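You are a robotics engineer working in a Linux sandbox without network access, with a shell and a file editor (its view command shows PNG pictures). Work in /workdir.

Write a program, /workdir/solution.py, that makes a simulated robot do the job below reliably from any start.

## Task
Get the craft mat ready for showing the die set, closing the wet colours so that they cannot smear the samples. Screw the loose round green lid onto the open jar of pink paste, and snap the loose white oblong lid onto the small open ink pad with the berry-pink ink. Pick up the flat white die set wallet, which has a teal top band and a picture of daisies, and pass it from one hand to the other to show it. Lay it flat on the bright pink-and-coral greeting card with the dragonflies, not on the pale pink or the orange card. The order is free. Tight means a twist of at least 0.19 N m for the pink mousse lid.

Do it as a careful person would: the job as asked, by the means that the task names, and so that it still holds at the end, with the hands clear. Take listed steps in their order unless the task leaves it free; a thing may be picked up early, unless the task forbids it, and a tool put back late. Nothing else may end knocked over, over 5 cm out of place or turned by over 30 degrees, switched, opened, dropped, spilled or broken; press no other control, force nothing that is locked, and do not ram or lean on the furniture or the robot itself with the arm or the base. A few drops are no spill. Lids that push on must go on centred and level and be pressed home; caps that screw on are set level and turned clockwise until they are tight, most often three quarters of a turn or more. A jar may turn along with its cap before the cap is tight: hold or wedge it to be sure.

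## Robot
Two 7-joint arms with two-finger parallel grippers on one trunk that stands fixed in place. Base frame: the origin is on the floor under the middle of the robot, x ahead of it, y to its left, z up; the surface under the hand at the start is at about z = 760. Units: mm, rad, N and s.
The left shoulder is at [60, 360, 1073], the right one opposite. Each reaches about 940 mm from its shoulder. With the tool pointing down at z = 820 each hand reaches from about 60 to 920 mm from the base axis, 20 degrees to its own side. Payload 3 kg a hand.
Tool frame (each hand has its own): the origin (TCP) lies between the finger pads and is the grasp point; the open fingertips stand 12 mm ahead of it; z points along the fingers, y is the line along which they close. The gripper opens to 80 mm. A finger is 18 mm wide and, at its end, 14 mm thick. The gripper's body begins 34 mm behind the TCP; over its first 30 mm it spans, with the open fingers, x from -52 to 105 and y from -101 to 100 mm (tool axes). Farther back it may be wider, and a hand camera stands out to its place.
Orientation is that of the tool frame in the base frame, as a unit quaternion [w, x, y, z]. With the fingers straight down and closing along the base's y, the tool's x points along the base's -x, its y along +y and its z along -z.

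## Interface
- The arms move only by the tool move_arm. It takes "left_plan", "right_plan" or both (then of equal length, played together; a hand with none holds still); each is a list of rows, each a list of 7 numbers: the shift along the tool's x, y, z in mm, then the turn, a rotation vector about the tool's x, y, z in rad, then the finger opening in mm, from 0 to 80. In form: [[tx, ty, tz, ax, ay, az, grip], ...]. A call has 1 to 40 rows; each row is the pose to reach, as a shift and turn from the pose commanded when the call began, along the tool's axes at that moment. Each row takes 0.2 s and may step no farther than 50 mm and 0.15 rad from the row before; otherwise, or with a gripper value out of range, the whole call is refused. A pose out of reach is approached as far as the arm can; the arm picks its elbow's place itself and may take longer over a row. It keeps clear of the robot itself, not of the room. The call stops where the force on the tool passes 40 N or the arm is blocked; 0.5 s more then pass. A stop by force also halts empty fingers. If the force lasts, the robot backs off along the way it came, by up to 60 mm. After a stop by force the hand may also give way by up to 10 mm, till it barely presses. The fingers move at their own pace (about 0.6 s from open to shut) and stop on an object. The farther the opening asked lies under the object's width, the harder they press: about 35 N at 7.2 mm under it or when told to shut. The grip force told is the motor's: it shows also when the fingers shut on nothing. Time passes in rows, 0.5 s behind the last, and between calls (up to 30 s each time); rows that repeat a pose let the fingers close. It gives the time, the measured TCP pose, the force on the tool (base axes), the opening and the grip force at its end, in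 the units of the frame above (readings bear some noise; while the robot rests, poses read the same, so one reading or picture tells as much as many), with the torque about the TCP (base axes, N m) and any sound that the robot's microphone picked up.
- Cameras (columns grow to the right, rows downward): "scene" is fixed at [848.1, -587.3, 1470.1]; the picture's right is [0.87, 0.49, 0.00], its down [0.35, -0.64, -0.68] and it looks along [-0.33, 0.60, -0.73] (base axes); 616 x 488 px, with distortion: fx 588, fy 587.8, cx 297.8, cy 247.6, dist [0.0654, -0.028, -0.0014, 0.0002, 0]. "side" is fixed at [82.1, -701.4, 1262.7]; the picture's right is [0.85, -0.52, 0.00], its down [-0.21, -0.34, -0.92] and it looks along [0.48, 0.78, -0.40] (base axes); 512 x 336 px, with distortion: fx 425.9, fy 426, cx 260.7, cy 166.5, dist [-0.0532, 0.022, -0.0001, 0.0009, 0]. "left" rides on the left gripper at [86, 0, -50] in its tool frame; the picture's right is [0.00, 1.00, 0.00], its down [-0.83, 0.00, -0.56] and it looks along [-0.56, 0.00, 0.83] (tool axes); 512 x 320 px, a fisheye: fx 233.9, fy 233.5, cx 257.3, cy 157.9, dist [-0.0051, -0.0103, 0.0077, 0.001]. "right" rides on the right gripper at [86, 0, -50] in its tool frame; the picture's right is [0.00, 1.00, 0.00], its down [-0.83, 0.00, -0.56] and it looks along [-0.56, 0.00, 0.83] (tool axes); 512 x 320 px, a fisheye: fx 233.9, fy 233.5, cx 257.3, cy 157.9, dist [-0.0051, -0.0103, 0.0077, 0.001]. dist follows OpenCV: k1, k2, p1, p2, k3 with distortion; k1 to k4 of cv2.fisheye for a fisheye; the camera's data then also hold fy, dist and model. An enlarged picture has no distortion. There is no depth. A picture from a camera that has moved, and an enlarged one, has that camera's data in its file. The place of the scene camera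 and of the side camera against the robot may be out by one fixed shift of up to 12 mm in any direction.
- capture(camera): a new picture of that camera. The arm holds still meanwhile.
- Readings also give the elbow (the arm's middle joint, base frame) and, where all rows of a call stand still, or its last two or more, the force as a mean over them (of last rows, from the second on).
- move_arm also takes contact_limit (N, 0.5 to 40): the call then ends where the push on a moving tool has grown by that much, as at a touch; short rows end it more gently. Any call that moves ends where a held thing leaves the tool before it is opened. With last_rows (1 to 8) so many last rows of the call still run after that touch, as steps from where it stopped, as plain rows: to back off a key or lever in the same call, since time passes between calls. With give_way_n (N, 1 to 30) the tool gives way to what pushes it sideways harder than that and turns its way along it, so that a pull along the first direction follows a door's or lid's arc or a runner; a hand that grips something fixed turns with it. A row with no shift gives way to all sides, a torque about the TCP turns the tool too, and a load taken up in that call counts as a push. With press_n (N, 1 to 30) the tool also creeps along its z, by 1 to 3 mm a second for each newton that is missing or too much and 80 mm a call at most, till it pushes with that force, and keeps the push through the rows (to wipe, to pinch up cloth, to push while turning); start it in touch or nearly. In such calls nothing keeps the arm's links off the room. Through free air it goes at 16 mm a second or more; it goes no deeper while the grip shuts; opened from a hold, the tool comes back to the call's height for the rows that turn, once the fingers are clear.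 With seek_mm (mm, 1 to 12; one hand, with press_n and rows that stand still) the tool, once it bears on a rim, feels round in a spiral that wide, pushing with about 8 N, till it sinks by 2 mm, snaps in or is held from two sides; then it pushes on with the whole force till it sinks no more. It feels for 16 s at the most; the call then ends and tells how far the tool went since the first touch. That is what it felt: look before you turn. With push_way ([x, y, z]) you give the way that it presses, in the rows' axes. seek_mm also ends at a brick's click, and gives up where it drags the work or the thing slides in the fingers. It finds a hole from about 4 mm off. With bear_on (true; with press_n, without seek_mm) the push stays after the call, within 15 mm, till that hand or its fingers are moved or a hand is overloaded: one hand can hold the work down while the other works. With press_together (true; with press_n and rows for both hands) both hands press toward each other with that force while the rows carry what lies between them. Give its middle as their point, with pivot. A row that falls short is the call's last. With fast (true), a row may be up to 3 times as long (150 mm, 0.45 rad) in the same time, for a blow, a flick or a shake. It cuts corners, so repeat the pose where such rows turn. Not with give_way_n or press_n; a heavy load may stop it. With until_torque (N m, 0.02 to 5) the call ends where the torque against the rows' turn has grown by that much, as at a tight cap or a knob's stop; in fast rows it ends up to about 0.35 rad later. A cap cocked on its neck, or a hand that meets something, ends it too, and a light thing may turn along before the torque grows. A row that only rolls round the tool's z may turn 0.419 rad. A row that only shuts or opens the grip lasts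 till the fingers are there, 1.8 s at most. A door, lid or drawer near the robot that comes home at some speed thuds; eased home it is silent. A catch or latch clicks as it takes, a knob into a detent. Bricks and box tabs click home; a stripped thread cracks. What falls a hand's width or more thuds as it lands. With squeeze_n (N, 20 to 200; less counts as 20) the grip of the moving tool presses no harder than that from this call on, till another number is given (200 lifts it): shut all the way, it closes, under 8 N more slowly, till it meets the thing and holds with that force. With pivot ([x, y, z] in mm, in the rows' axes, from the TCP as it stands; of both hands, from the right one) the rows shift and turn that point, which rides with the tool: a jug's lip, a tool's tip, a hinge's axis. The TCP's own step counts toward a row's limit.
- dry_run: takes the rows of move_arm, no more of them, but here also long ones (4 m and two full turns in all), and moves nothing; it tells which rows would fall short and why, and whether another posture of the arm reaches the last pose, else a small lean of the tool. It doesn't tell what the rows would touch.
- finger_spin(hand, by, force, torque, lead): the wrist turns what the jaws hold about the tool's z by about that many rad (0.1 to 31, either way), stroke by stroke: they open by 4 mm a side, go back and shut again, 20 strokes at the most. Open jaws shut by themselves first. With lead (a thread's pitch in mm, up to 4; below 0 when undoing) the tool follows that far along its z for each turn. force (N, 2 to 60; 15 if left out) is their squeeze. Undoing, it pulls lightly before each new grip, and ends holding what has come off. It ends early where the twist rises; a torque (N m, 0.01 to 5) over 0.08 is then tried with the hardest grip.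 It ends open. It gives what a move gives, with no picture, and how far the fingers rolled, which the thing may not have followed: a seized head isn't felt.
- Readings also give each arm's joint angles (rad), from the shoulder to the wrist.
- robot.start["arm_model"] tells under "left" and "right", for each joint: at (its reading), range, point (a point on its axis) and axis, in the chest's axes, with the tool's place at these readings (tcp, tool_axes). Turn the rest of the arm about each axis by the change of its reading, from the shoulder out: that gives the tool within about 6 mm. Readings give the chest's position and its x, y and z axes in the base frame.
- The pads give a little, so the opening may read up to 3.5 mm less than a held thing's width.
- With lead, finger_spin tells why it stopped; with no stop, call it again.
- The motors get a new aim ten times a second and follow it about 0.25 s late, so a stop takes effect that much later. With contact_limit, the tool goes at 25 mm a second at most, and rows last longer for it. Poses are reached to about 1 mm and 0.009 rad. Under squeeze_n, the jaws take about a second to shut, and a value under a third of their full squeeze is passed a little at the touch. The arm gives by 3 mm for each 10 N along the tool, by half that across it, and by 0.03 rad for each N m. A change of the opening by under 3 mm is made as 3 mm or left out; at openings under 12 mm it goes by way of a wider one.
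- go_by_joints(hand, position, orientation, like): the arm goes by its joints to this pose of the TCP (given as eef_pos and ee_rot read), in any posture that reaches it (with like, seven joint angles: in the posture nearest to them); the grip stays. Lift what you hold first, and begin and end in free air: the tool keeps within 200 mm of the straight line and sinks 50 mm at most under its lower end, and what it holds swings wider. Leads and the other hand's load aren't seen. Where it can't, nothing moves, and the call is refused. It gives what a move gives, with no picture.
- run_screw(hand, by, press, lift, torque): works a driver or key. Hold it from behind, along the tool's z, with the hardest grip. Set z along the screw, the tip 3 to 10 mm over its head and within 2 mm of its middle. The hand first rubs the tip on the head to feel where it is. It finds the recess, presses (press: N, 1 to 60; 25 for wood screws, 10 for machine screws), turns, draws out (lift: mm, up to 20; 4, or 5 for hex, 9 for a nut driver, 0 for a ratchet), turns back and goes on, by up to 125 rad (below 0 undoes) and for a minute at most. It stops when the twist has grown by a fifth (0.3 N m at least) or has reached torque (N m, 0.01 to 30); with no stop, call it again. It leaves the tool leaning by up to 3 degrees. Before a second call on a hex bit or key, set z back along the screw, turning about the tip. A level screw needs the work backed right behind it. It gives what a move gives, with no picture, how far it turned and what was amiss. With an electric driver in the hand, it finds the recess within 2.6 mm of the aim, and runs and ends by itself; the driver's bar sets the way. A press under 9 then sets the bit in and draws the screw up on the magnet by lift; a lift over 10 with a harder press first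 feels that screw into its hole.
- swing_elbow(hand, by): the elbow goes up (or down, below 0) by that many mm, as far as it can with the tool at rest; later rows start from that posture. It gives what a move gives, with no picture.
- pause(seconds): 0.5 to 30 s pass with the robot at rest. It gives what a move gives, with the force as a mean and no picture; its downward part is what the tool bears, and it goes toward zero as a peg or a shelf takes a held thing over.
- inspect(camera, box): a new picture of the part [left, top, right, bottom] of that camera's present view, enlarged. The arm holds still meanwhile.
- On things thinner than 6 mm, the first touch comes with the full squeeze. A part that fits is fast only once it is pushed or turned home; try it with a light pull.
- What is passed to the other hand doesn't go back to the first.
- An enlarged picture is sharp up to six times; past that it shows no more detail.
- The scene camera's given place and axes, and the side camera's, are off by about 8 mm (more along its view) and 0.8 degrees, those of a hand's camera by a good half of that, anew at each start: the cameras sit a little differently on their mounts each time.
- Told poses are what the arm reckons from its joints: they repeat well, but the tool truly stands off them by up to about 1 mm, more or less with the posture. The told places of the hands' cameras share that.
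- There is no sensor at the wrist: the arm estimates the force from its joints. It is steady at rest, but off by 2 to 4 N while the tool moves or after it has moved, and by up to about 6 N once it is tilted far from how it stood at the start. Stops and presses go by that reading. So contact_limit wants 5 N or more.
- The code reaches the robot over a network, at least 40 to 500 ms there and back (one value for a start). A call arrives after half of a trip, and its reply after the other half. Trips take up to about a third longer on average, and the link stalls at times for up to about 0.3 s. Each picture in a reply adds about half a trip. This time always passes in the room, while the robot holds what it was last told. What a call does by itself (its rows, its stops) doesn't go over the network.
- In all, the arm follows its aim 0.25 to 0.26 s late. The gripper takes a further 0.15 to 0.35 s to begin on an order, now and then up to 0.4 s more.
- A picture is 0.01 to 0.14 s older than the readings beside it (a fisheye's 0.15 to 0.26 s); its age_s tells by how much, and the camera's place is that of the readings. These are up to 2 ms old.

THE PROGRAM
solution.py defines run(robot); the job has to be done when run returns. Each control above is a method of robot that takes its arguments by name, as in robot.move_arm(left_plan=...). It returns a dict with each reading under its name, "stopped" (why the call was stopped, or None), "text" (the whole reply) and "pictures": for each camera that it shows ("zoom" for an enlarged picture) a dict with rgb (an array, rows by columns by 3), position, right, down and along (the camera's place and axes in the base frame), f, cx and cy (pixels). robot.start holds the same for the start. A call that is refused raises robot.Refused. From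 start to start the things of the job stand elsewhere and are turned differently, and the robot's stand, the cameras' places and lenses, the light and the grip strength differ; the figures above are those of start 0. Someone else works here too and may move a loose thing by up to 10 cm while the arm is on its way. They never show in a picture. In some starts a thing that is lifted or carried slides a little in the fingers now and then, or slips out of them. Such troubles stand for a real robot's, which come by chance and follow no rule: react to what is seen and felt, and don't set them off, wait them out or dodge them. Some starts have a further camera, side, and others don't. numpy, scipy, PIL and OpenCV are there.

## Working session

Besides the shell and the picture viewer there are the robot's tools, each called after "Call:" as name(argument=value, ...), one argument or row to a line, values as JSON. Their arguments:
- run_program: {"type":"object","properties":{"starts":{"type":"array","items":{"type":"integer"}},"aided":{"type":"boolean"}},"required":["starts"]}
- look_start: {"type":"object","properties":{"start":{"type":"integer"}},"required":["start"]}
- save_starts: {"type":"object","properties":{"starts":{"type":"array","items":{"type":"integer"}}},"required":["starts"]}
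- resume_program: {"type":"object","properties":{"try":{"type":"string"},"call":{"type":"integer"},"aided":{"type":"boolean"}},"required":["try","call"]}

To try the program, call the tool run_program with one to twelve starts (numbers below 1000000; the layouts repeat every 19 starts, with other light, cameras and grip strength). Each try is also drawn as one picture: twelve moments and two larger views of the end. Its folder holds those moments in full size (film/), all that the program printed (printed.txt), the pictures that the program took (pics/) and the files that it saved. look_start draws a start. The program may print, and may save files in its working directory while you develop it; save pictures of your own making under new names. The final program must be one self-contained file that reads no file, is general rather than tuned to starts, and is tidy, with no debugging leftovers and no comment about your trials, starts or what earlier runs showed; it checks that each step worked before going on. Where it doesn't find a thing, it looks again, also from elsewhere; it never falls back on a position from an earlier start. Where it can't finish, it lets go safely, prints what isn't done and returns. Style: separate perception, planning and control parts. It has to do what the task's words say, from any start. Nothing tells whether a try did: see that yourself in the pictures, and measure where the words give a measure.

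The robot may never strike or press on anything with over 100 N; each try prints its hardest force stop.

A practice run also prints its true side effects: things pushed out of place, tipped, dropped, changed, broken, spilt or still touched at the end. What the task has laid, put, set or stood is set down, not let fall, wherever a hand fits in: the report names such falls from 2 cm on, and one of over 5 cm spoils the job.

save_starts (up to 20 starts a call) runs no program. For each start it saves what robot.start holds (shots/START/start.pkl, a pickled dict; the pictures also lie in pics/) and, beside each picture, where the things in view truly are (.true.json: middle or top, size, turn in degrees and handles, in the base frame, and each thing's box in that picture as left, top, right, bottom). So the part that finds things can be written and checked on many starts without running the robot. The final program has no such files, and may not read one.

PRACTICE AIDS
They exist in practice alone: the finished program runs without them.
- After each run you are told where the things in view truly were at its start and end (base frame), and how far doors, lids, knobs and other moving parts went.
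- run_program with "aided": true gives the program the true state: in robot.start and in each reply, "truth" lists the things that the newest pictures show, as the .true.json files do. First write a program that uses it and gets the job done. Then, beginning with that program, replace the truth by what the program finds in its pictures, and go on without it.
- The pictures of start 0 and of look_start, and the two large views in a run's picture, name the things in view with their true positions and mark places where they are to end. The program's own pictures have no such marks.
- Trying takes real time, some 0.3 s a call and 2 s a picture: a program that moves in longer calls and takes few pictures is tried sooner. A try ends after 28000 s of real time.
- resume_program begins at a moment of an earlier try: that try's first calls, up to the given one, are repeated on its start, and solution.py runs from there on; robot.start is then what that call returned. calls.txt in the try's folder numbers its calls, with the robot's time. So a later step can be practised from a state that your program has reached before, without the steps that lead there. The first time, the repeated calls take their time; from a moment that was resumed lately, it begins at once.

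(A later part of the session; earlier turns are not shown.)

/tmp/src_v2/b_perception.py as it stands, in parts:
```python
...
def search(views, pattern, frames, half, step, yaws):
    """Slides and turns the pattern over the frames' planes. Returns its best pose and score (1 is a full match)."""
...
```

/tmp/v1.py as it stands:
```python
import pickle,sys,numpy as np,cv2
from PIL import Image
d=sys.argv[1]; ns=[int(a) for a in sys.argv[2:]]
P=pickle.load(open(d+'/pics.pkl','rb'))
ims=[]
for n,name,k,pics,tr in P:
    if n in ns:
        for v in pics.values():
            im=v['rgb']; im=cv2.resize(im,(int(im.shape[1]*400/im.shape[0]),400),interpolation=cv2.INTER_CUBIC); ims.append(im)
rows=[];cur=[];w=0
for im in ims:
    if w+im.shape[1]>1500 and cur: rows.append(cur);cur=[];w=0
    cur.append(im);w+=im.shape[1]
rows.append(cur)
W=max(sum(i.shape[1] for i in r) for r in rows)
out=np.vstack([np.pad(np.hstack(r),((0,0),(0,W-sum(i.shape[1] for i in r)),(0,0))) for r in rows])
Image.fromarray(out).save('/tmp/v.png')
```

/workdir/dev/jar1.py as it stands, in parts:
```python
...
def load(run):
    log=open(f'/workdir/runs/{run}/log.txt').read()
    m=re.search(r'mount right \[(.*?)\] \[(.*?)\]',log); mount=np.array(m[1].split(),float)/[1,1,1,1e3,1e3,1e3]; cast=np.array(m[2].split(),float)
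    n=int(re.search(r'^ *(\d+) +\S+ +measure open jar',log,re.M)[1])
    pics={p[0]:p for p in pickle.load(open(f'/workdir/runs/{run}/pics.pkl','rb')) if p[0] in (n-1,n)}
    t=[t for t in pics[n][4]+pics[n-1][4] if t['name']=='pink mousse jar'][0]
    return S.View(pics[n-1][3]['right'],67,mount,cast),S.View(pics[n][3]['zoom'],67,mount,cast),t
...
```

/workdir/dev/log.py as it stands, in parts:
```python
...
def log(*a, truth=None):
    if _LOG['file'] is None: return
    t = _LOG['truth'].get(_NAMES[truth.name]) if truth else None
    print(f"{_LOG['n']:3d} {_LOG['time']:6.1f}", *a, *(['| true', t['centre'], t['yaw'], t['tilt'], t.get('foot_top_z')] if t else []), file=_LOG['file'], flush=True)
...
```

View /tmp/v.png

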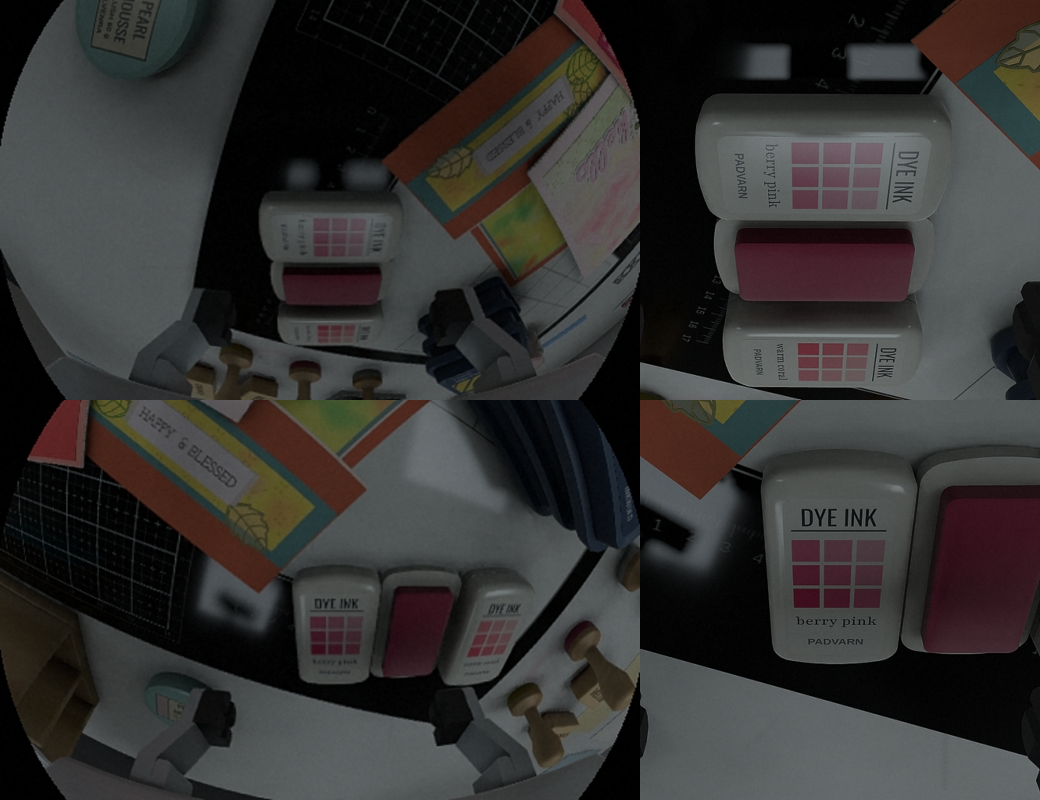

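```bash
cd /workdir; awk '$1>=99 && $1<=136' runs/025_start225/log.txt | cut -c1-250 | head -60
```

```text
 99  197.2     . r <[ 785.6 -106.9  859.4] yaw 44.4 tilt 155.2> miss 0.6 0.006 w 80.0 0.1 F [-0.9  0.4  3.2] q [ 0.7  0.9 -0.4  1.5  0.9  0.6  2.1]   
100  197.2   find green lid 0.96 <[ 785.7 -105.9  809.1] yaw 21.4 tilt 0.0>
101  197.2   measure green lid 0.99 <[ 785.2 -106.8  809.3] yaw 21.3 tilt 0.3> | true [785.0, -106.0, 802.0] 111.0 0 [796.0, 809.0]
101  197.2 SEAT green lid [0.06 0.36 6.98] 0.2890320006537275
102  199.7     . r <[ 785.5 -106.6  859.3] yaw 44.5 tilt 155.3> miss 0.3 0.007 w 80.0 0.2 F [-1.4  0.7  2.9] q [ 0.7  0.9 -0.4  1.5  0.9  0.6  2.1]   
103  199.7   find green lid 0.95 <[ 785.8 -105.5  809.3] yaw 21.3 tilt 0.3>
104  199.7   measure green lid 0.99 <[ 785.2 -106.8  809.3] yaw 21.3 tilt 0.3> | true [785.0, -106.0, 802.0] 111.0 0 [796.0, 809.0]
104  199.7 LID [0.06 0.35 6.96] sunk 0.0 twist 0.0
105  202.9     . r <[ 785.5 -106.6  859.3] yaw 44.5 tilt 155.3> miss 0.3 0.007 w 46.0 0.0 F [-1.4  0.7  2.9] q [ 0.7  0.9 -0.4  1.5  0.9  0.6  2.1]   
106  204.4     . r <[ 786.6 -105.7  827. ] yaw 44.4 tilt 155.2> miss 0.3 0.006 w 46.0 0.1 F [0.6 1.2 2.1] q [ 0.6  0.9 -0.4  1.5  1.   0.5  2. ]   
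107  207.3     . r <[ 787.8 -105.   823.7] yaw 44.6 tilt 154.7> miss 3.8 0.008 w 46.0 0.0 F [-8.1 -0.8 29.4] q [ 0.6  0.9 -0.4  1.5  1.   0.5  2. ] press_n=30  
108  208.6     . r <[ 789.1 -105.4  824.3] yaw 39.6 tilt 154.4> miss 4.2 0.883 w 45.6 0.1 F [-3.3  2.4  7.5] q [ 0.7  1.  -0.5  1.5  1.1  0.5  2.1] press_n=30 STOP right hand out of reach, approached as far as the arm can: row 2 (row 2: joint 7 at it
110  216.0     . r <[ 788.1 -105.3  852.6] yaw 39.6 tilt 154.4> miss 2.0 0.0 w 46.0 0.0 F [-1.   2.4  2.9] q [ 0.8  0.9 -0.6  1.5  1.1  0.6  2.1]   stops so far: 1, the hardest at 40 N
111  217.1     . r <[ 789.8 -105.6  854.1] yaw 39.6 tilt 154.4> miss 0.8 0.0 w 46.0 0.1 F [-1.9  2.2  2.1] q [ 0.8  0.9 -0.6  1.5  1.1  0.6  2.1]   stops so far: 1, the hardest at 40 N
112  218.8     . r <[ 789.7 -105.6  855.2] yaw 39.6 tilt 154.4> miss 1.1 0.0 w 80.0 0.0 F [-0.6  2.3  2.3] q [ 0.8  0.9 -0.6  1.5  1.1  0.6  2.1]   stops so far: 1, the hardest at 40 N
113  219.9     . r <[ 785.5 -106.9  859.1] yaw 44.6 tilt 155.1> miss 0.4 0.006 w 80.0 0.0 F [-1.2  0.2  2.3] q [ 0.8  0.9 -0.6  1.5  1.1  0.7  2. ]   stops so far: 1, the hardest at 40 N
114  219.9   find green lid 0.93 <[ 787.5 -106.3  809.3] yaw 21.3 tilt 0.3>
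115  219.9   measure green lid 0.99 <[ 786.7 -107.   809.2] yaw 16.7 tilt 0.3> | true [787.0, -106.0, 802.0] 107.0 0 [796.0, 809.0]
115  219.9 LID [1.59 0.16 6.89] sunk 0.1 twist -0.01
116  222.9     . r <[ 785.5 -106.8  859.3] yaw 44.5 tilt 155.1> miss 0.3 0.006 w 46.0 0.0 F [-1.5 -0.1  2.7] q [ 0.8  0.9 -0.6  1.5  1.1  0.7  2. ]   stops so far: 1, the hardest at 40 N
117  224.5     . r <[ 788.9 -106.1  827.7] yaw 44.5 tilt 155.1> miss 1.1 0.004 w 46.0 0.1 F [-0.3  1.   3.7] q [ 0.8  1.  -0.6  1.5  1.1  0.6  2. ]   stops so far: 1, the hardest at 40 N
118  227.4     . r <[ 789.6 -105.6  823.8] yaw 44.5 tilt 154.6> miss 3.7 0.008 w 46.0 0.0 F [-6.7  1.  29.4] q [ 0.8  1.  -0.6  1.4  1.2  0.6  2. ] press_n=30  stops so far: 1, the hardest at 40 N
119  228.8     . r <[ 790.  -105.7  824.3] yaw 37.6 tilt 154.3> miss 4.6 0.844 w 46.0 0.4 F [-1.   3.2  8.3] q [ 0.9  1.1 -0.7  1.5  1.3  0.6  2.1] press_n=30 STOP right hand out of reach, approached as far as the arm can: row 2 (row 2: joint 7 at it
121  236.2     . r <[ 790.5 -105.7  852.4] yaw 37.3 tilt 154.4> miss 2.0 0.005 w 46.0 0.0 F [-0.4  2.2  2.2] q [ 1.   1.1 -0.9  1.5  1.4  0.8  2.1]   stops so far: 2, the hardest at 44 N
122  237.3     . r <[ 789.8 -106.   854.6] yaw 37.3 tilt 154.4> miss 0.5 0.005 w 46.0 0.0 F [-1.3  3.1  3.1] q [ 1.   1.1 -0.9  1.5  1.4  0.8  2.1]   stops so far: 2, the hardest at 44 N
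123  239.0     . r <[ 789.8 -106.2  854.5] yaw 37.3 tilt 154.4> miss 0.6 0.005 w 80.0 0.2 F [-1.2  3.   3.1] q [ 1.   1.1 -0.9  1.5  1.4  0.8  2.1]   stops so far: 2, the hardest at 44 N
124  240.2     . r <[ 786.2 -106.7  859.4] yaw 44.4 tilt 155.0> miss 0.6 0.003 w 80.0 0.1 F [-0.7  1.5  2.8] q [ 1.   1.  -0.9  1.5  1.3  0.8  2. ]   stops so far: 2, the hardest at 44 N
125  240.2   find green lid 0.94 <[ 786.7 -103.2  809.2] yaw -173.3 tilt 0.3>
126  240.2   measure green lid 0.99 <[ 786.4 -104.2  808.9] yaw -170.3 tilt 0.3> | true [786.0, -104.0, 802.0] 100.0 0 [796.0, 809.0]
126  240.2 LID [1.24 2.98 6.55] sunk 0.4 twist -0.1
127  243.1     . r <[ 786.5 -107.   859.6] yaw 44.3 tilt 154.9> miss 0.4 0.003 w 46.0 0.2 F [-0.9  1.5  2.3] q [ 1.   1.  -0.9  1.5  1.3  0.8  2. ]   stops so far: 2, the hardest at 44 N
128  244.6     . r <[ 787.4 -103.6  827.5] yaw 44.3 tilt 154.9> miss 0.9 0.003 w 46.0 0.0 F [-1.1  0.9  2.4] q [ 0.9  1.1 -0.8  1.4  1.4  0.8  1.9]   stops so far: 2, the hardest at 44 N
129  247.5     . r <[ 788.1 -103.5  823.4] yaw 44.3 tilt 154.4> miss 3.5 0.011 w 46.0 0.0 F [-5.  -0.5 30.9] q [ 0.9  1.1 -0.8  1.4  1.4  0.7  1.9] press_n=30  stops so far: 2, the hardest at 44 N
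130  248.8     . r <[ 788.3 -103.5  823.4] yaw 36.1 tilt 154.3> miss 5.4 0.817 w 46.0 0.0 F [-7.   1.  29.7] q [ 0.9  1.1 -0.8  1.5  1.4  0.7  2.1] press_n=30  right hand out of reach, approached as far as the arm can: row 2 (row 2: joint 7 at its en
132  256.2     . r <[ 787.2 -103.8  829.3] yaw 36.1 tilt 154.9> miss 27.8 0.817 w 46.0 0.1 F [-1.7  1.7  2.3] q [ 1.1  1.2 -1.   1.5  1.5  0.8  2.1]   right hand out of reach, approached as far as the arm can: row 3 (row 3: joint 7 at its end (1 is a
133  257.3     . r <[ 787.3 -103.6  829.5] yaw 36.1 tilt 154.9> miss 27.6 0.817 w 46.0 0.0 F [-1.7  1.7  2.3] q [ 1.1  1.2 -1.   1.5  1.5  0.8  2.1]   right hand out of reach, approached as far as the arm can: row 1 (row 1: joint 7 at its end (1 is a
134  258.4     . r <[ 787.3 -103.6  829.5] yaw 36.1 tilt 154.9> miss 27.6 0.817 w 46.0 0.1 F [-1.7  1.7  2.4] q [ 1.1  1.2 -1.   1.5  1.5  0.8  2.1]   right hand out of reach, approached as far as the arm can: row 1 (row 1: joint 7 at its end (1 is a
134  258.4 TROUBLE close_jar the right arm cannot reach its goal
136  262.3     . r <[ 787.3 -103.6  829.5] yaw 36.1 tilt 154.9> miss 0.0 0.0 w 80.0 0.1 F [-1.7  1.7  2.3] q [ 1.1  1.2 -1.   1.5  1.5  0.8  2.1]   stops so far: 2, the hardest at 44 N
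```

```bash
cd /workdir; awk '$1>=70 && $1<=108' runs/025_start227/log.txt | grep -v joints | cut -c1-230 | head -40; echo; awk '$1>=25 && $1<=60' runs/025_start231/log.txt | grep -E "find|measure|MOVED" | cut -c1-200
```

```text
 74  130.0   find green lid 0.81 <[ 811.  -133.4  800.5] yaw 0.0 tilt 0.0>
 76  150.5     . r <[ 809.8 -134.9  854.3] yaw 90.2 tilt 155.0> miss 0.2 0.003 w 79.8 0.0 F [-0.1 -0.7 -1.2] q [ 0.2  1.  -0.1  1.2  0.6  1.   1.5]   
 77  150.5   find green lid 0.38 <[ 812.2 -132.4  802.1] yaw 0.7 tilt 0.0>
 77  150.5 MOVED green lid <[ 809.9 -134.7  802.1] yaw 0.7 tilt 0.0> None
 78  152.5     . r <[ 809.3 -151.8  890.9] yaw 90.1 tilt 155.0> miss 0.6 0.003 w 79.8 0.1 F [-0.5  0.3 -0.9] q [ 0.2  0.9 -0.1  1.2  0.6  1.   1.5]   
 79  153.9     . r <[ 809.6 -151.9 1010.2] yaw 90.1 tilt 155.2> miss 0.4 0.004 w 79.8 0.1 F [ 0.2 -0.1  0.1] q [ 0.2  0.8 -0.1  1.1  0.5  1.2  1.6]   
 80  153.9   find green lid 0.72 <[ 811.6 -131.8  784.5] yaw -1.6 tilt 20.0>
 81  161.7     . r <[ 805.5 -130.3  890.2] yaw -148.7 tilt 164.4> miss 0.8 0.004 w 79.8 0.1 F [-0.8  0.  -0.1] q [ 0.1  0.9  0.2  1.3  0.1  0.8 -0.4]   
 82  162.9     . r <[ 805.8 -130.8  851.1] yaw -148.9 tilt 164.3> miss 0.4 0.002 w 79.8 0.0 F [-0.1 -0.2 -0.7] q [ 0.1  0.9  0.2  1.3  0.1  0.8 -0.4]   
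 83  162.9   find green lid 0.96 <[ 809.  -134.6  797.8] yaw -8.3 tilt 38.6>
 84  162.9   measure green lid 0.99 <[ 809.8 -133.6  798. ] yaw -9.0 tilt 39.4> | true [813.0, -131.0, 793.0] -84.0 40 [758.0, 829.0]
 85  165.1     . r <[ 808.5 -134.6  829.3] yaw -148.7 tilt 163.9> miss 0.6 0.005 w 79.8 0.0 F [ 0.9 -0.4 -1.1] q [ 0.1  1.   0.2  1.3  0.1  0.7 -0.4]   
 86  168.1     . r <[ 808.8 -134.6  799.2] yaw -148.8 tilt 163.7> miss 0.7 0.003 w 79.8 0.1 F [-1.2  0.5 -1.1] q [ 0.1  1.   0.2  1.2  0.1  0.7 -0.4] contact_limit=6  
 87  170.2     . r <[ 808.9 -134.6  799.5] yaw -148.8 tilt 163.8> miss 0.4 0.003 w 66.2 42.4 F [-0.8  0.  -0.9] q [ 0.1  1.   0.2  1.2  0.1  0.7 -0.4]   
 88  171.6     . r <[ 808.3 -134.9  839.3] yaw -148.8 tilt 163.8> miss 0.7 0.004 w 66.2 42.2 F [-0.5  0.4 -0.7] q [ 0.1  0.9  0.2  1.3  0.1  0.8 -0.4]   
 89  172.8     . r <[ 808.9 -134.6  889.5] yaw -148.8 tilt 163.9> miss 0.5 0.004 w 66.2 42.1 F [-0.5  0.3 -0.4] q [ 0.1  0.9  0.2  1.3  0.1  0.8 -0.4]   
 90  177.6     . r <[ 804.1 -139.9  890.3] yaw 80.0 tilt 154.2> miss 0.3 0.005 w 66.2 41.9 F [ 2.  -1.6  0. ] q [ 0.4  0.8 -0.1  1.5  0.7  0.6  1.6]   
 91  179.5     . r <[ 802.9 -140.7  889.6] yaw 43.3 tilt 155.0> miss 0.6 0.004 w 66.2 42.2 F [ 0.9 -0.1 -0.4] q [ 0.7  0.8 -0.5  1.5  0.9  0.6  2.1]   
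 92  180.5     . r <[ 803.1 -140.9  871.9] yaw 43.2 tilt 154.7> miss 0.4 0.005 w 66.2 41.8 F [ 1.3  0.  -0.5] q [ 0.6  0.9 -0.5  1.5  0.9  0.6  2.1]   
 93  180.5   find open jar 0.97 <[ 842.9 -103.6  801.7] yaw -1.4 tilt 0.0>
 94  180.5   measure open jar 0.95 <[ 843.2 -103.7  801.9] yaw -2.1 tilt 0.0> | true [843.0, -102.0, 784.0] -45.0 0 [766.0, 802.0]
 95  180.5   find green lid 0.84 <[ 803.2 -142.1  868.9] yaw 10.0 tilt 0.0>
 96  180.5   measure green lid 0.99 <[ 803.5 -142.5  869.5] yaw 11.5 tilt 0.5> | true [803.0, -141.0, 863.0] 102.0 1 [856.0, 871.0]
 97  184.9     . r <[ 841.6 -103.4  858. ] yaw 43.7 tilt 154.6> miss 2.6 0.005 w 66.2 41.7 F [ 0.3  0.3 -0.3] q [ 0.9  1.3 -1.1  1.2  1.6  1.   2.1]   
 98  186.7     . r <[ 843.1 -102.7  854.9] yaw 43.4 tilt 154.3> miss 1.4 0.006 w 66.2 41.8 F [ 0.5 -0.1 -0.2] q [ 0.9  1.3 -1.1  1.2  1.6  1.   2.1]   
 99  188.6     . r <[ 842.7 -102.3  855.7] yaw 43.3 tilt 154.3> miss 0.5 0.006 w 66.2 41.9 F [ 0.5 -0.3  0.3] q [ 0.9  1.3 -1.1  1.2  1.6  1.   2.1]   
100  190.0     . r <[ 842.3 -100.8  824.3] yaw 43.3 tilt 154.3> miss 1.6 0.006 w 66.2 41.9 F [-0.3  0.4 -1. ] q [ 0.9  1.4 -1.1  1.1  1.6  1.   2.1]   
101  191.0     . r <[ 842.9 -102.8  824.9] yaw 43.6 tilt 154.6> miss 0.7 0.004 w 66.2 42.1 F [ 1.2 -0.4 -1.6] q [ 0.9  1.4 -1.1  1.1  1.6  1.   2.1]   
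102  193.9     . r <[ 843.7 -102.7  811. ] yaw 43.6 tilt 154.6> miss 5.0 0.004 w 66.2 41.9 F [0.2 0.2 0.3] q [ 0.9  1.4 -1.1  1.1  1.6  0.9  2.1] contact_limit=6 STOP stopped in row 10 (right hand): the force on the tool changed b
102  193.9 TOUCH green lid True [ 0.88 -0.62 -0.07]
103  195.6     . r <[ 843.7 -102.7  811. ] yaw 43.6 tilt 154.6> miss 0.0 0.0 w 80.0 0.1 F [0.2 0.4 0.3] q [ 0.9  1.4 -1.1  1.1  1.6  0.9  2.1]   
104  197.0     . r <[ 843.4 -102.8  840.9] yaw 43.6 tilt 154.6> miss 0.3 0.0 w 80.0 0.1 F [ 0.7  0.2 -0.3] q [ 0.9  1.3 -1.1  1.1  1.5  1.   2.1]   
105  198.0     . r <[ 842.1 -102.6  845. ] yaw 43.5 tilt 154.6> miss 13.8 0.016 w 80.0 0.1 F [ 0.3 -0.8 -0.1] q [ 0.9  1.4 -1.1  1.2  1.6  1.   2.1]   right hand out of reach, approached as far as the arm can: row 1 (row 1: joint 
106  199.1     . r <[ 842.4 -103.3  849.7] yaw 43.4 tilt 154.4> miss 9.0 0.012 w 80.0 0.1 F [ 2.  -0.5  0.3] q [ 0.9  1.4 -1.1  1.2  1.6  1.   2.1]   right hand out of reach, approached as far as the arm can: row 1 (row 1: joint 7
107  200.1     . r <[ 842.3 -101.8  852.5] yaw 43.4 tilt 154.4> miss 6.5 0.012 w 80.0 0.0 F [ 0.9 -1.1 -0.1] q [ 0.9  1.3 -1.1  1.2  1.5  1.   2.1]   right hand out of reach, approached as far as the arm can: row 1 (row 1: joint 7
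107  200.1 TROUBLE close_jar the right arm cannot reach its goal

 25   32.4   find white lid 0.83 <[ 400.2 -169.8  775. ] yaw 0.0 tilt 0.0>
 25   32.4   find open jar 0.88 <[ 772.4 -224.2  799. ] yaw 0.0 tilt 0.0>
 25   32.4   find open ink pad 0.96 <[ 539.4 -156.9  776. ] yaw 20.0 tilt 0.0>
 25   32.4   find wallet 0.86 <[364.1 131.8 829. ] yaw 0.0 tilt 0.0>
 25   32.4   find dragonfly card 0.89 <[647.2  97.2 768. ] yaw 10.0 tilt 0.0>
 25   32.4   find green lid 0.91 <[399.1 -50.3 776.5] yaw 0.0 tilt 0.0>
 28   53.6   find white lid 0.41 <[ 407.6 -170.2  771. ] yaw -179.9 tilt 0.0>
 28   53.6 MOVED white lid <[ 460.3 -239.6  771. ] yaw 30.1 tilt 0.0> None
 31   56.3   find white lid 0.89 <[ 400.1 -170.2  775. ] yaw 0.0 tilt 0.0>
 35   63.6   find white lid 0.78 <[ 400.3 -178.1  781. ] yaw -0.0 tilt 0.0>
 36   63.6   measure white lid 1.0 <[ 399.5 -169.7  772.2] yaw 0.2 tilt 0.1> | true [400.0, -170.0, 766.0] -90.0 0 [760.0, 772.0]
 44   74.7   find open ink pad 0.05 <[ 539.1 -146.4  774.4] yaw -0.8 tilt 0.0>
 44   74.7 MOVED open ink pad <[479.9 -86.8 774.4] yaw -0.8 tilt 0.0> None
 47   77.4   find open ink pad 0.84 <[601.6  58.1 776. ] yaw 100.0 tilt 0.0>
 50   81.8   find open ink pad 0.84 <[668.5 129.8 778.2] yaw -92.8 tilt 0.0>
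 51   81.8   measure open ink pad 0.69 <[668.6 129.6 777.6] yaw -90.4 tilt 0.0> | true [539.0, -157.0, 773.0] -66.0 0 [766.0, 779.0]
 51   81.8 MOVED open ink pad <[600.2  57.1 778.2] yaw 97.2 tilt 0.0> <[668.6 129.6 777.6] yaw -90.4 tilt 0.0>
 56   90.6   find open ink pad 0.82 <[678.2 133.1 777.6] yaw -90.4 tilt 0.0>
 57   90.6   measure open ink pad 0.67 <[680.1 131.5 778.8] yaw -84.9 tilt 0.0> | true [539.0, -157.0, 773.0] -66.0 0 [766.0, 779.0]
 57   90.6 MOVED open ink pad <[668.6 129.6 777.6] yaw -90.4 tilt 0.0> <[680.1 131.5 778.8] yaw -84.9 tilt 0.0>
```

```bash
cd /workdir; python3 /tmp/v1.py runs/025_start231 44 47 50 51; for t in "white lid" "open ink pad" "green lid" "open jar" "wallet"; do echo "$t"; for d in runs/02[0-3]_* runs/01[5-9]_*; do [ -f $d/log.txt ] && grep -h "measure $t" $d/log.txt; done | sed "s/.*measure $t //" | awk '{print $1}' | sort -n | awk '{a[NR]=$1} END{print NR, a[1],a[2],a[3],a[4],a[5],a[int(NR/4)],a[int(NR/2)]}'; done; ls runs | tail -60 | tr '\n' ' '
```

```text
white lid
79 1.0 1.0 1.0 1.0 1.0 1.0 1.0
open ink pad
26 1.0 1.0 1.0 1.0 1.0 1.0 1.0
green lid
532 0.99 0.99 0.99 0.99 0.99 0.99 0.99
open jar
26 0.56 0.63 0.65 0.67 0.68 0.8 0.88
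wallet
119 0.8 0.81 0.83 0.85 0.86 0.93 0.95
010_start3 011_start11 012_start3 013_start57 014_start72 015_start101 015_start102 015_start103 015_start104 015_start105 015_start106 016_start103 017_start103 018_start103 018_start104 018_start106 018_start107 019_start108 019_start109 019_start110 019_start111 019_start112 019_start113 019_start114 019_start115 019_start116 019_start117 020_start103 021_start110 021_start116 022_start116 023_start121 023_start122 023_start123 023_start124 023_start125 023_start126 023_start127 023_start129 024_start201 024_start202 024_start203 024_start204 024_start205 024_start206 024_start207 024_start208 024_start209 024_start210 024_start211 024_start212 025_start223 025_start225 025_start226 025_start227 025_start228 025_start229 025_start230 025_start231 025_start232 
```

View /tmp/v.png

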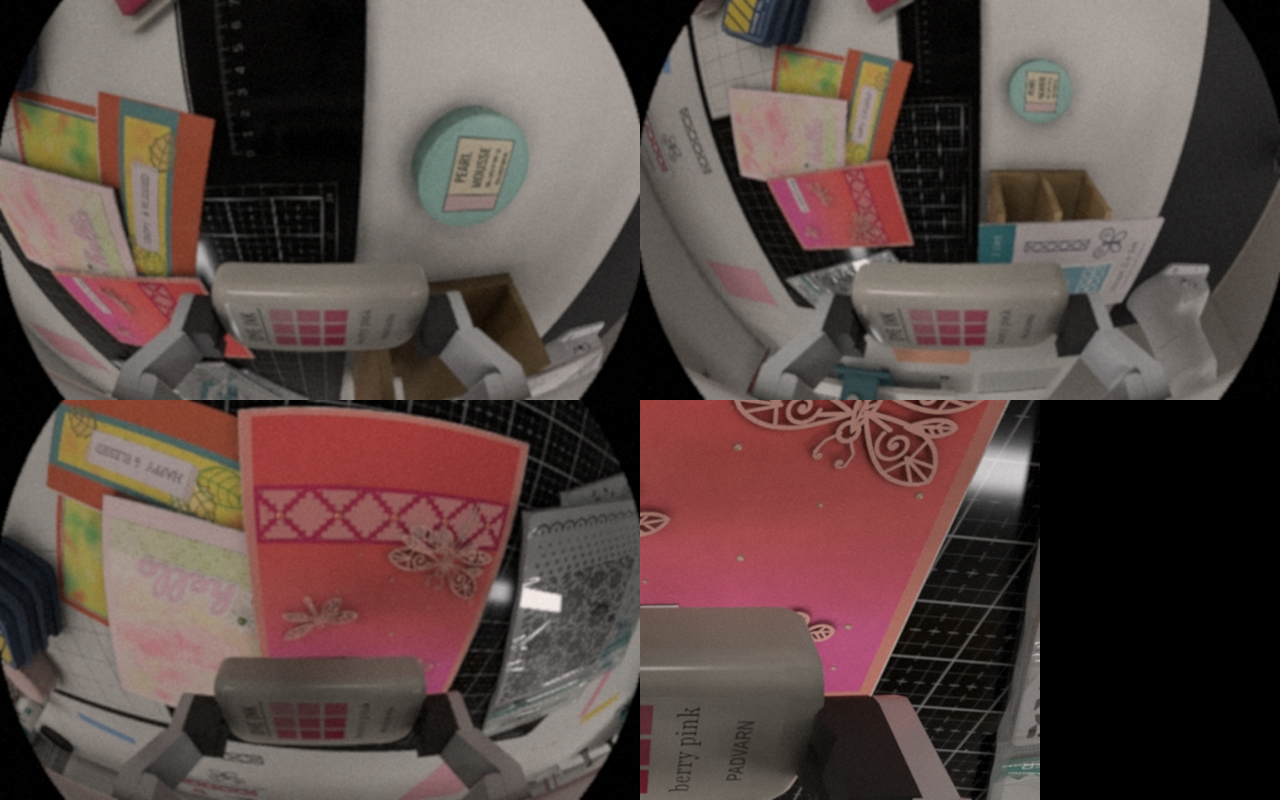

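```bash
cd /workdir; python3 - <<'E'
import re,glob,numpy as np,pickle
for side in 'lr':
    Q=[]
    for f in sorted(glob.glob('runs/023_*/log.txt')+glob.glob('runs/019_*/log.txt')):
        for l in open(f):
            m=re.search(r'\. %s <.*? q \[(.*?)\]'%side,l)
            if m: Q.append([float(x) for x in m.group(1).split()])
    Q=np.array(Q); print(side,Q.min(0),Q.max(0), np.percentile(Q[:,6],[0.1,1,5,95,99,99.9]))
import os
d=sorted(glob.glob('shots/*/start.pkl'))[0]
s=pickle.load(open(d,'rb'))
print(s['arm_model']['left']['range'],s['arm_model']['right']['range'])
E
grep -h "out of reach" runs/023_*/log.txt runs/019_*/log.txt | cut -c1-330 | head -20; cat /tmp/ed.py; ls dev
```

```text
l [-0.3 -0.8 -0.5  1.4 -0.5  0.7 -1.4] [0.4 0.8 0.5 2.9 1.4 2.  1.4] [-1.4 -1.4 -1.3  0.5  1.4  1.4]
r [-0.4 -1.4 -2.2  0.8 -2.1 -0.4 -3.6] [2.7 1.4 0.7 3.  2.4 1.7 1. ] [-3.6 -3.6 -3.5 -0.8  0.4  1. ]
[[-2.86234, 2.86234], [-1.72788, 1.72788], [-2.86234, 2.86234], [0.10472, 3.03687], [-2.86234, 2.86234], [-0.57596, 3.12414], [-3.64774, 2.07694]] [[-2.86234, 2.86234], [-1.72788, 1.72788], [-2.86234, 2.86234], [0.10472, 3.03687], [-2.86234, 2.86234], [-0.57596, 3.12414], [-3.64774, 2.07694]]
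 98  169.4     . r <[ 731.4 -224.2  904.5] yaw 22.4 tilt 155.0> miss 105.5 0.004 w 66.4 32.3 F [-1.2  0.4 -4. ]   right hand out of reach, approached as far as the arm can: row 2 (row 2: joint 7 at its end (1 is at the shoulder); short by 35.0 mm and 0.0 rad)
 99  170.4     . r <[ 731.  -224.2  907.5] yaw 22.3 tilt 155.0> miss 102.5 0.003 w 66.4 32.2 F [-2.3  1.6 -4.8]   right hand out of reach, approached as far as the arm can: row 1 (row 1: joint 7 at its end (1 is at the shoulder); short by 32.0 mm and 0.0 rad)
100  171.3     . r <[ 731.  -224.2  912. ] yaw 22.4 tilt 155.0> miss 98.0 0.004 w 66.4 32.0 F [ 0.   1.4 -3.7]   right hand out of reach, approached as far as the arm can: row 1 (row 1: joint 7 at its end (1 is at the shoulder); short by 30.0 mm and 0.0 rad)
107  180.1     . r <[ 730.7 -225.5  914.1] yaw 22.3 tilt 154.7> miss 95.9 0.008 w 66.4 32.0 F [ 0.2  0.5 -4.3]   right hand out of reach, approached as far as the arm can: row 2 (row 2: joint 7 at its end (1 is at the shoulder); short by 25.0 mm and 0.0 rad)
108  181.1     . r <[ 731.  -225.   916.9] yaw 22.8 tilt 154.7> miss 93.1 0.012 w 66.4 31.2 F [ 0.7  0.3 -4.2]   right hand out of reach, approached as far as the arm can: row 1 (row 1: joint 7 at its end (1 is at the shoulder); short by 29.0 mm and 0.0 rad)
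109  182.1     . r <[ 730.9 -225.   920.4] yaw 22.8 tilt 154.6> miss 89.6 0.015 w 66.4 31.8 F [-0.1  1.4 -3.1]   right hand out of reach, approached as far as the arm can: row 1 (row 1: joint 7 at its end (1 is at the shoulder); short by 27.0 mm and 0.0 rad)
116  191.0     . r <[ 730.8 -225.   908. ] yaw 22.4 tilt 154.8> miss 102.0 0.004 w 66.4 31.8 F [-0.3  0.9 -2.4]   right hand out of reach, approached as far as the arm can: row 2 (row 2: joint 7 at its end (1 is at the shoulder); short by 32.0 mm and 0.0 rad)
117  192.0     . r <[ 730.7 -224.6  911.3] yaw 22.4 tilt 154.8> miss 98.7 0.004 w 66.4 31.6 F [ 1.8  0.4 -4.5]   right hand out of reach, approached as far as the arm can: row 1 (row 1: joint 7 at its end (1 is at the shoulder); short by 30.0 mm and 0.0 rad)
118  193.0     . r <[ 730.7 -225.   915.8] yaw 22.4 tilt 154.8> miss 94.2 0.004 w 66.4 32.1 F [ 0.5  1.9 -4.9]   right hand out of reach, approached as far as the arm can: row 1 (row 1: joint 7 at its end (1 is at the shoulder); short by 28.0 mm and 0.0 rad)
125  201.8     . r <[ 730.9 -224.7  913.2] yaw 22.2 tilt 154.6> miss 96.8 0.007 w 66.4 32.1 F [ 1.1 -0.6 -4. ]   right hand out of reach, approached as far as the arm can: row 2 (row 2: joint 7 at its end (1 is at the shoulder); short by 26.0 mm and 0.0 rad)
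126  202.8     . r <[ 730.9 -224.5  915.9] yaw 22.3 tilt 154.8> miss 94.1 0.006 w 66.4 32.2 F [ 0.7  1.6 -4.6]   right hand out of reach, approached as far as the arm can: row 1 (row 1: joint 7 at its end (1 is at the shoulder); short by 30.0 mm and 0.0 rad)
127  203.8     . r <[ 730.8 -224.1  920.3] yaw 22.8 tilt 154.7> miss 89.7 0.013 w 66.4 31.8 F [-1.6  0.  -3.6]   right hand out of reach, approached as far as the arm can: row 1 (row 1: joint 7 at its end (1 is at the shoulder); short by 27.0 mm and 0.0 rad)
def sub(path, a, b):
    s = open(path).read(); assert s.count(a) == 1, (path, a, s.count(a)); open(path, 'w').write(s.replace(a, b))
def between(path, a, b, new):
    s = open(path).read(); i = s.index(a); j = s.index(b, i) if b else len(s); open(path, 'w').write(s[:i] + new + s[j:])
build.sh
c1.py
c10.py
c11.py
c12.py
c13.py
c14.py
c15.py
c16.py
c17.py
c2.py
c3.py
c4.py
c5.py
c6.py
c7.py
c8.py
c9.py
data.py
e1.py
e10.py
e11.py
e2.py
e3.py
e4.py
e5.py
e6.py
e7.py
e8.py
e9.py
fault.py
faults1.py
faults2.py
jar1.py
jar2.py
jar3.py
jar4.py
kin0.py
lib0.py
lib1.py
log.py
mont.py
mounts.pkl
pv.py
show.py
sum.sh
t1.py
t2.py
```

```bash
cd /workdir; for d in runs/023_* runs/024_start20[1-6]; do echo "$d $(grep -c 'out of reach' $d/log.txt)"; grep -E '\. r .* -3\.[456]\]' $d/log.txt | cut -c1-190 | awk 'NR==1||NR==6' ; done; grep -h "out of reach" runs/023_*/log.txt | cut -c1-300 | head
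```

```text
runs/023_start121 0
 62   97.4     . r <[ 790.5 -205.6  889.9] yaw 38.8 tilt 154.8> miss 0.6 0.004 w 66.9 30.4 F [1.  1.5 0.7] q [-0.4  0.8  0.6  1.7 -0.5  0.4 -3.4]   
 71  106.1     . r <[ 831.3 -173.   814.2] yaw 38.7 tilt 154.9> miss 0.1 0.0 w 80.0 0.1 F [1.2 0.  1.8] q [-0.2  1.1  0.6  1.4 -0.5  0.4 -3.4]   
runs/023_start122 0
 62  108.5     . r <[ 812.9 -120.6  889.9] yaw 44.5 tilt 154.9> miss 0.4 0.002 w 68.1 26.2 F [0.5 0.7 1.2] q [-0.2  0.9  0.6  1.5 -0.4  0.5 -3.5]   
 71  119.1     . r <[851.8 -82.6 812.2] yaw 44.5 tilt 154.9> miss 0.0 0.0 w 80.1 0.0 F [ 0.1  0.6 -0.6] q [-0.   1.2  0.5  1.1 -0.4  0.6 -3.5]   
runs/023_start123 0
 63  103.2     . r <[ 794.7 -129.6  890.3] yaw 44.2 tilt 155.0> miss 0.6 0.003 w 68.2 26.0 F [0.3 0.6 0.6] q [-0.2  0.9  0.6  1.6 -0.4  0.5 -3.5]   
 72  112.8     . r <[835.  -91.7 811.3] yaw 44.3 tilt 154.7> miss 0.1 0.0 w 79.9 0.0 F [1.6 0.5 0.9] q [-0.1  1.2  0.5  1.2 -0.4  0.5 -3.5]   
runs/023_start124 0
 60  100.9     . r <[ 748.1 -128.1  889.9] yaw 45.1 tilt 154.9> miss 0.4 0.007 w 68.2 20.7 F [0.  0.2 0.7] q [-0.3  0.8  0.6  1.8 -0.4  0.4 -3.4]   
 69  110.1     . r <[787.1 -91.5 811.9] yaw 45.7 tilt 154.8> miss 0.0 0.0 w 80.1 0.0 F [-0.7 -1.4  0.9] q [-0.1  1.   0.5  1.5 -0.5  0.4 -3.4]   
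runs/023_start125 0
 63  114.1     . r <[ 781.5 -156.7  890.4] yaw 42.5 tilt 155.0> miss 0.5 0.003 w 67.6 40.0 F [ 1.3 -1.3 -0.4] q [-0.3  0.8  0.6  1.7 -0.4  0.4 -3.4]   
 72  125.1     . r <[ 821.8 -120.9  812.3] yaw 42.9 tilt 154.2> miss 0.0 0.0 w 79.8 0.1 F [ 1.  -1.2  0.8] q [-0.1  1.1  0.5  1.4 -0.5  0.4 -3.4]   
runs/023_start126 0
 60  117.4     . r <[ 752.6 -198.8  889.9] yaw 40.1 tilt 154.9> miss 0.4 0.003 w 68.0 28.6 F [2.3 0.6 2.7] q [-0.4  0.7  0.6  1.8 -0.4  0.4 -3.4]   
 69  129.5     . r <[ 794.3 -163.7  812.2] yaw 40.2 tilt 154.8> miss 0.1 0.0 w 80.0 0.0 F [ 1.9 -0.6  1.4] q [-0.2  1.   0.5  1.6 -0.5  0.3 -3.4]   
runs/023_start127 0
runs/023_start129 0
 61  105.3     . r <[ 847.  -143.   890.5] yaw 42.3 tilt 149.9> miss 0.6 0.005 w 68.1 24.3 F [-1.7 -0.7  2.4] q [-0.2  1.   0.6  1.4 -0.4  0.5 -3.5]   
 70  115.0     . r <[ 888.1 -106.   813.8] yaw 42.2 tilt 149.9> miss 0.0 0.0 w 79.9 0.1 F [-0.8 -1.6  1.1] q [-0.   1.4  0.6  0.9 -0.5  0.6 -3.5]   
runs/024_start201 0
runs/024_start202 0
runs/024_start203 0
runs/024_start204 0
 41   78.2     . r <[ 584.8  -99.9 1009.1] yaw 42.3 tilt 155.1> miss 1.4 0.003 w 80.0 0.0 F [-0.8 -0.3 -0.4] q [-0.5  0.1  1.   2.3  0.1  0.3 -3.6]   
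142  204.5     . r <[ 831.8 -170.2  814.7] yaw 38.6 tilt 155.4> miss 5.5 0.002 w 66.7 23.7 F [-1.7 -0.2 -2. ] q [-0.3  1.1  0.6  1.4 -0.6  0.5 -3.4] contact_limit=6 STOP stopped in row 10 (r
runs/024_start205 18
 35   67.4     . r <[ 772.3 -100.3  889.8] yaw 42.6 tilt 150.0> miss 0.6 0.003 w 68.0 25.4 F [-1.9  1.9 -3. ] q [-0.2  0.8  0.6  1.7 -0.4  0.3 -3.4]   
 41   76.9     . r <[ 757.6 -114.6 1009.7] yaw 42.7 tilt 150.0> miss 0.5 0.005 w 79.9 0.0 F [-1.6  1.1 -4.1] q [-0.4  0.6  0.8  1.8 -0.4  0.5 -3.4]   
runs/024_start206 0
 34   77.5     . r <[ 745.8 -145.3  889.6] yaw 44.4 tilt 155.0> miss 1.0 0.002 w 68.1 22.7 F [-1.8 -1.1 -0.9] q [-0.3  0.7  0.7  1.8 -0.5  0.4 -3.4]   
 40   88.4     . r <[ 733.3 -156.5  901.9] yaw 44.5 tilt 154.9> miss 0.8 0.003 w 79.9 0.1 F [ 0.9 -1.1 -0.7] q [-0.4  0.7  0.7  1.9 -0.4  0.4 -3.4]   
```

```bash
cd /workdir; grep -h REFUSED runs/0[12]*/log.txt | cut -c1-220 | awk '{$1="";$2=""; print}' | sort | uniq -c | sort -rn | head; cat dev/data.py; sed -n 1,60p dev/c16.py; ls shots | tr '\n' ' '
```

```text
      3   REFUSED go_by_joints it found no way there; nothing moved
import pickle,glob,time
np.set_printoptions(precision=2,suppress=True,linewidth=200)
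RUNS=sorted(f.split('/')[-2] for f in glob.glob('/workdir/runs/00[78]_*/data.pkl'))
def load(run): return pickle.load(open(f'/workdir/runs/{run}/data.pkl','rb'))
def get(D,tag,hand=None): return [d for d in D if d['tag']==tag and hand in (None,d['hand'])]
def tru(d): return {t['name']:t for t in (d.get('truth') or [])}
def alltruth(D):
    T={}
    for d in get(D,'survey'): T.update(tru(d))
    return T
def save(ims,cols,w):
    import sys; sys.path.insert(0,'/workdir/dev'); from mont import mont
    mont([np.ascontiguousarray(np.clip(i if i.ndim==3 else np.dstack([i]*3),0,255).astype(np.uint8)[...,::-1]) for i in ims],cols,w,'/workdir/pics/v.png')
import sys, pickle
sys.path.insert(0, '/workdir')
from solution import *
st = pickle.load(open('/workdir/shots/8/start.pkl','rb'))
print(np.array(st['arm_model']['right']['range']))
for side in ('right', 'left'):
  m = ArmModel(st, side)
  for pt in ([463,232,955],[362,130,955],[362,232,955],[463,130,955],[463,232,850],[362,130,850],[746,198,770],[646,99,770]):
    out = []
    for az, lean in [(130,0),(170,25),(80,25),(40,25),(170,10),(160,15),(100,15),(130,20),(90,0),(90,10),(170,0),(110,25)]:
        axes = leaning(rad(az)*SIDES[side], rad(lean))
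        pose = camera_at(np.array(pt) - 280*(axes@CAMERA.R)[:,2], axes).not_below(TRAVEL_Z)
        q = m.posture(pose)
        out.append(f"{az},{lean}:" + ('--' if q is None else f"{np.min(np.minimum(q-m.low, m.high-q)):.2f}"))
    print(side, pt, ' '.join(out))
0 1 10 11 12 13 14 15 16 17 18 2 3 4 5 6 7 8 9 
```

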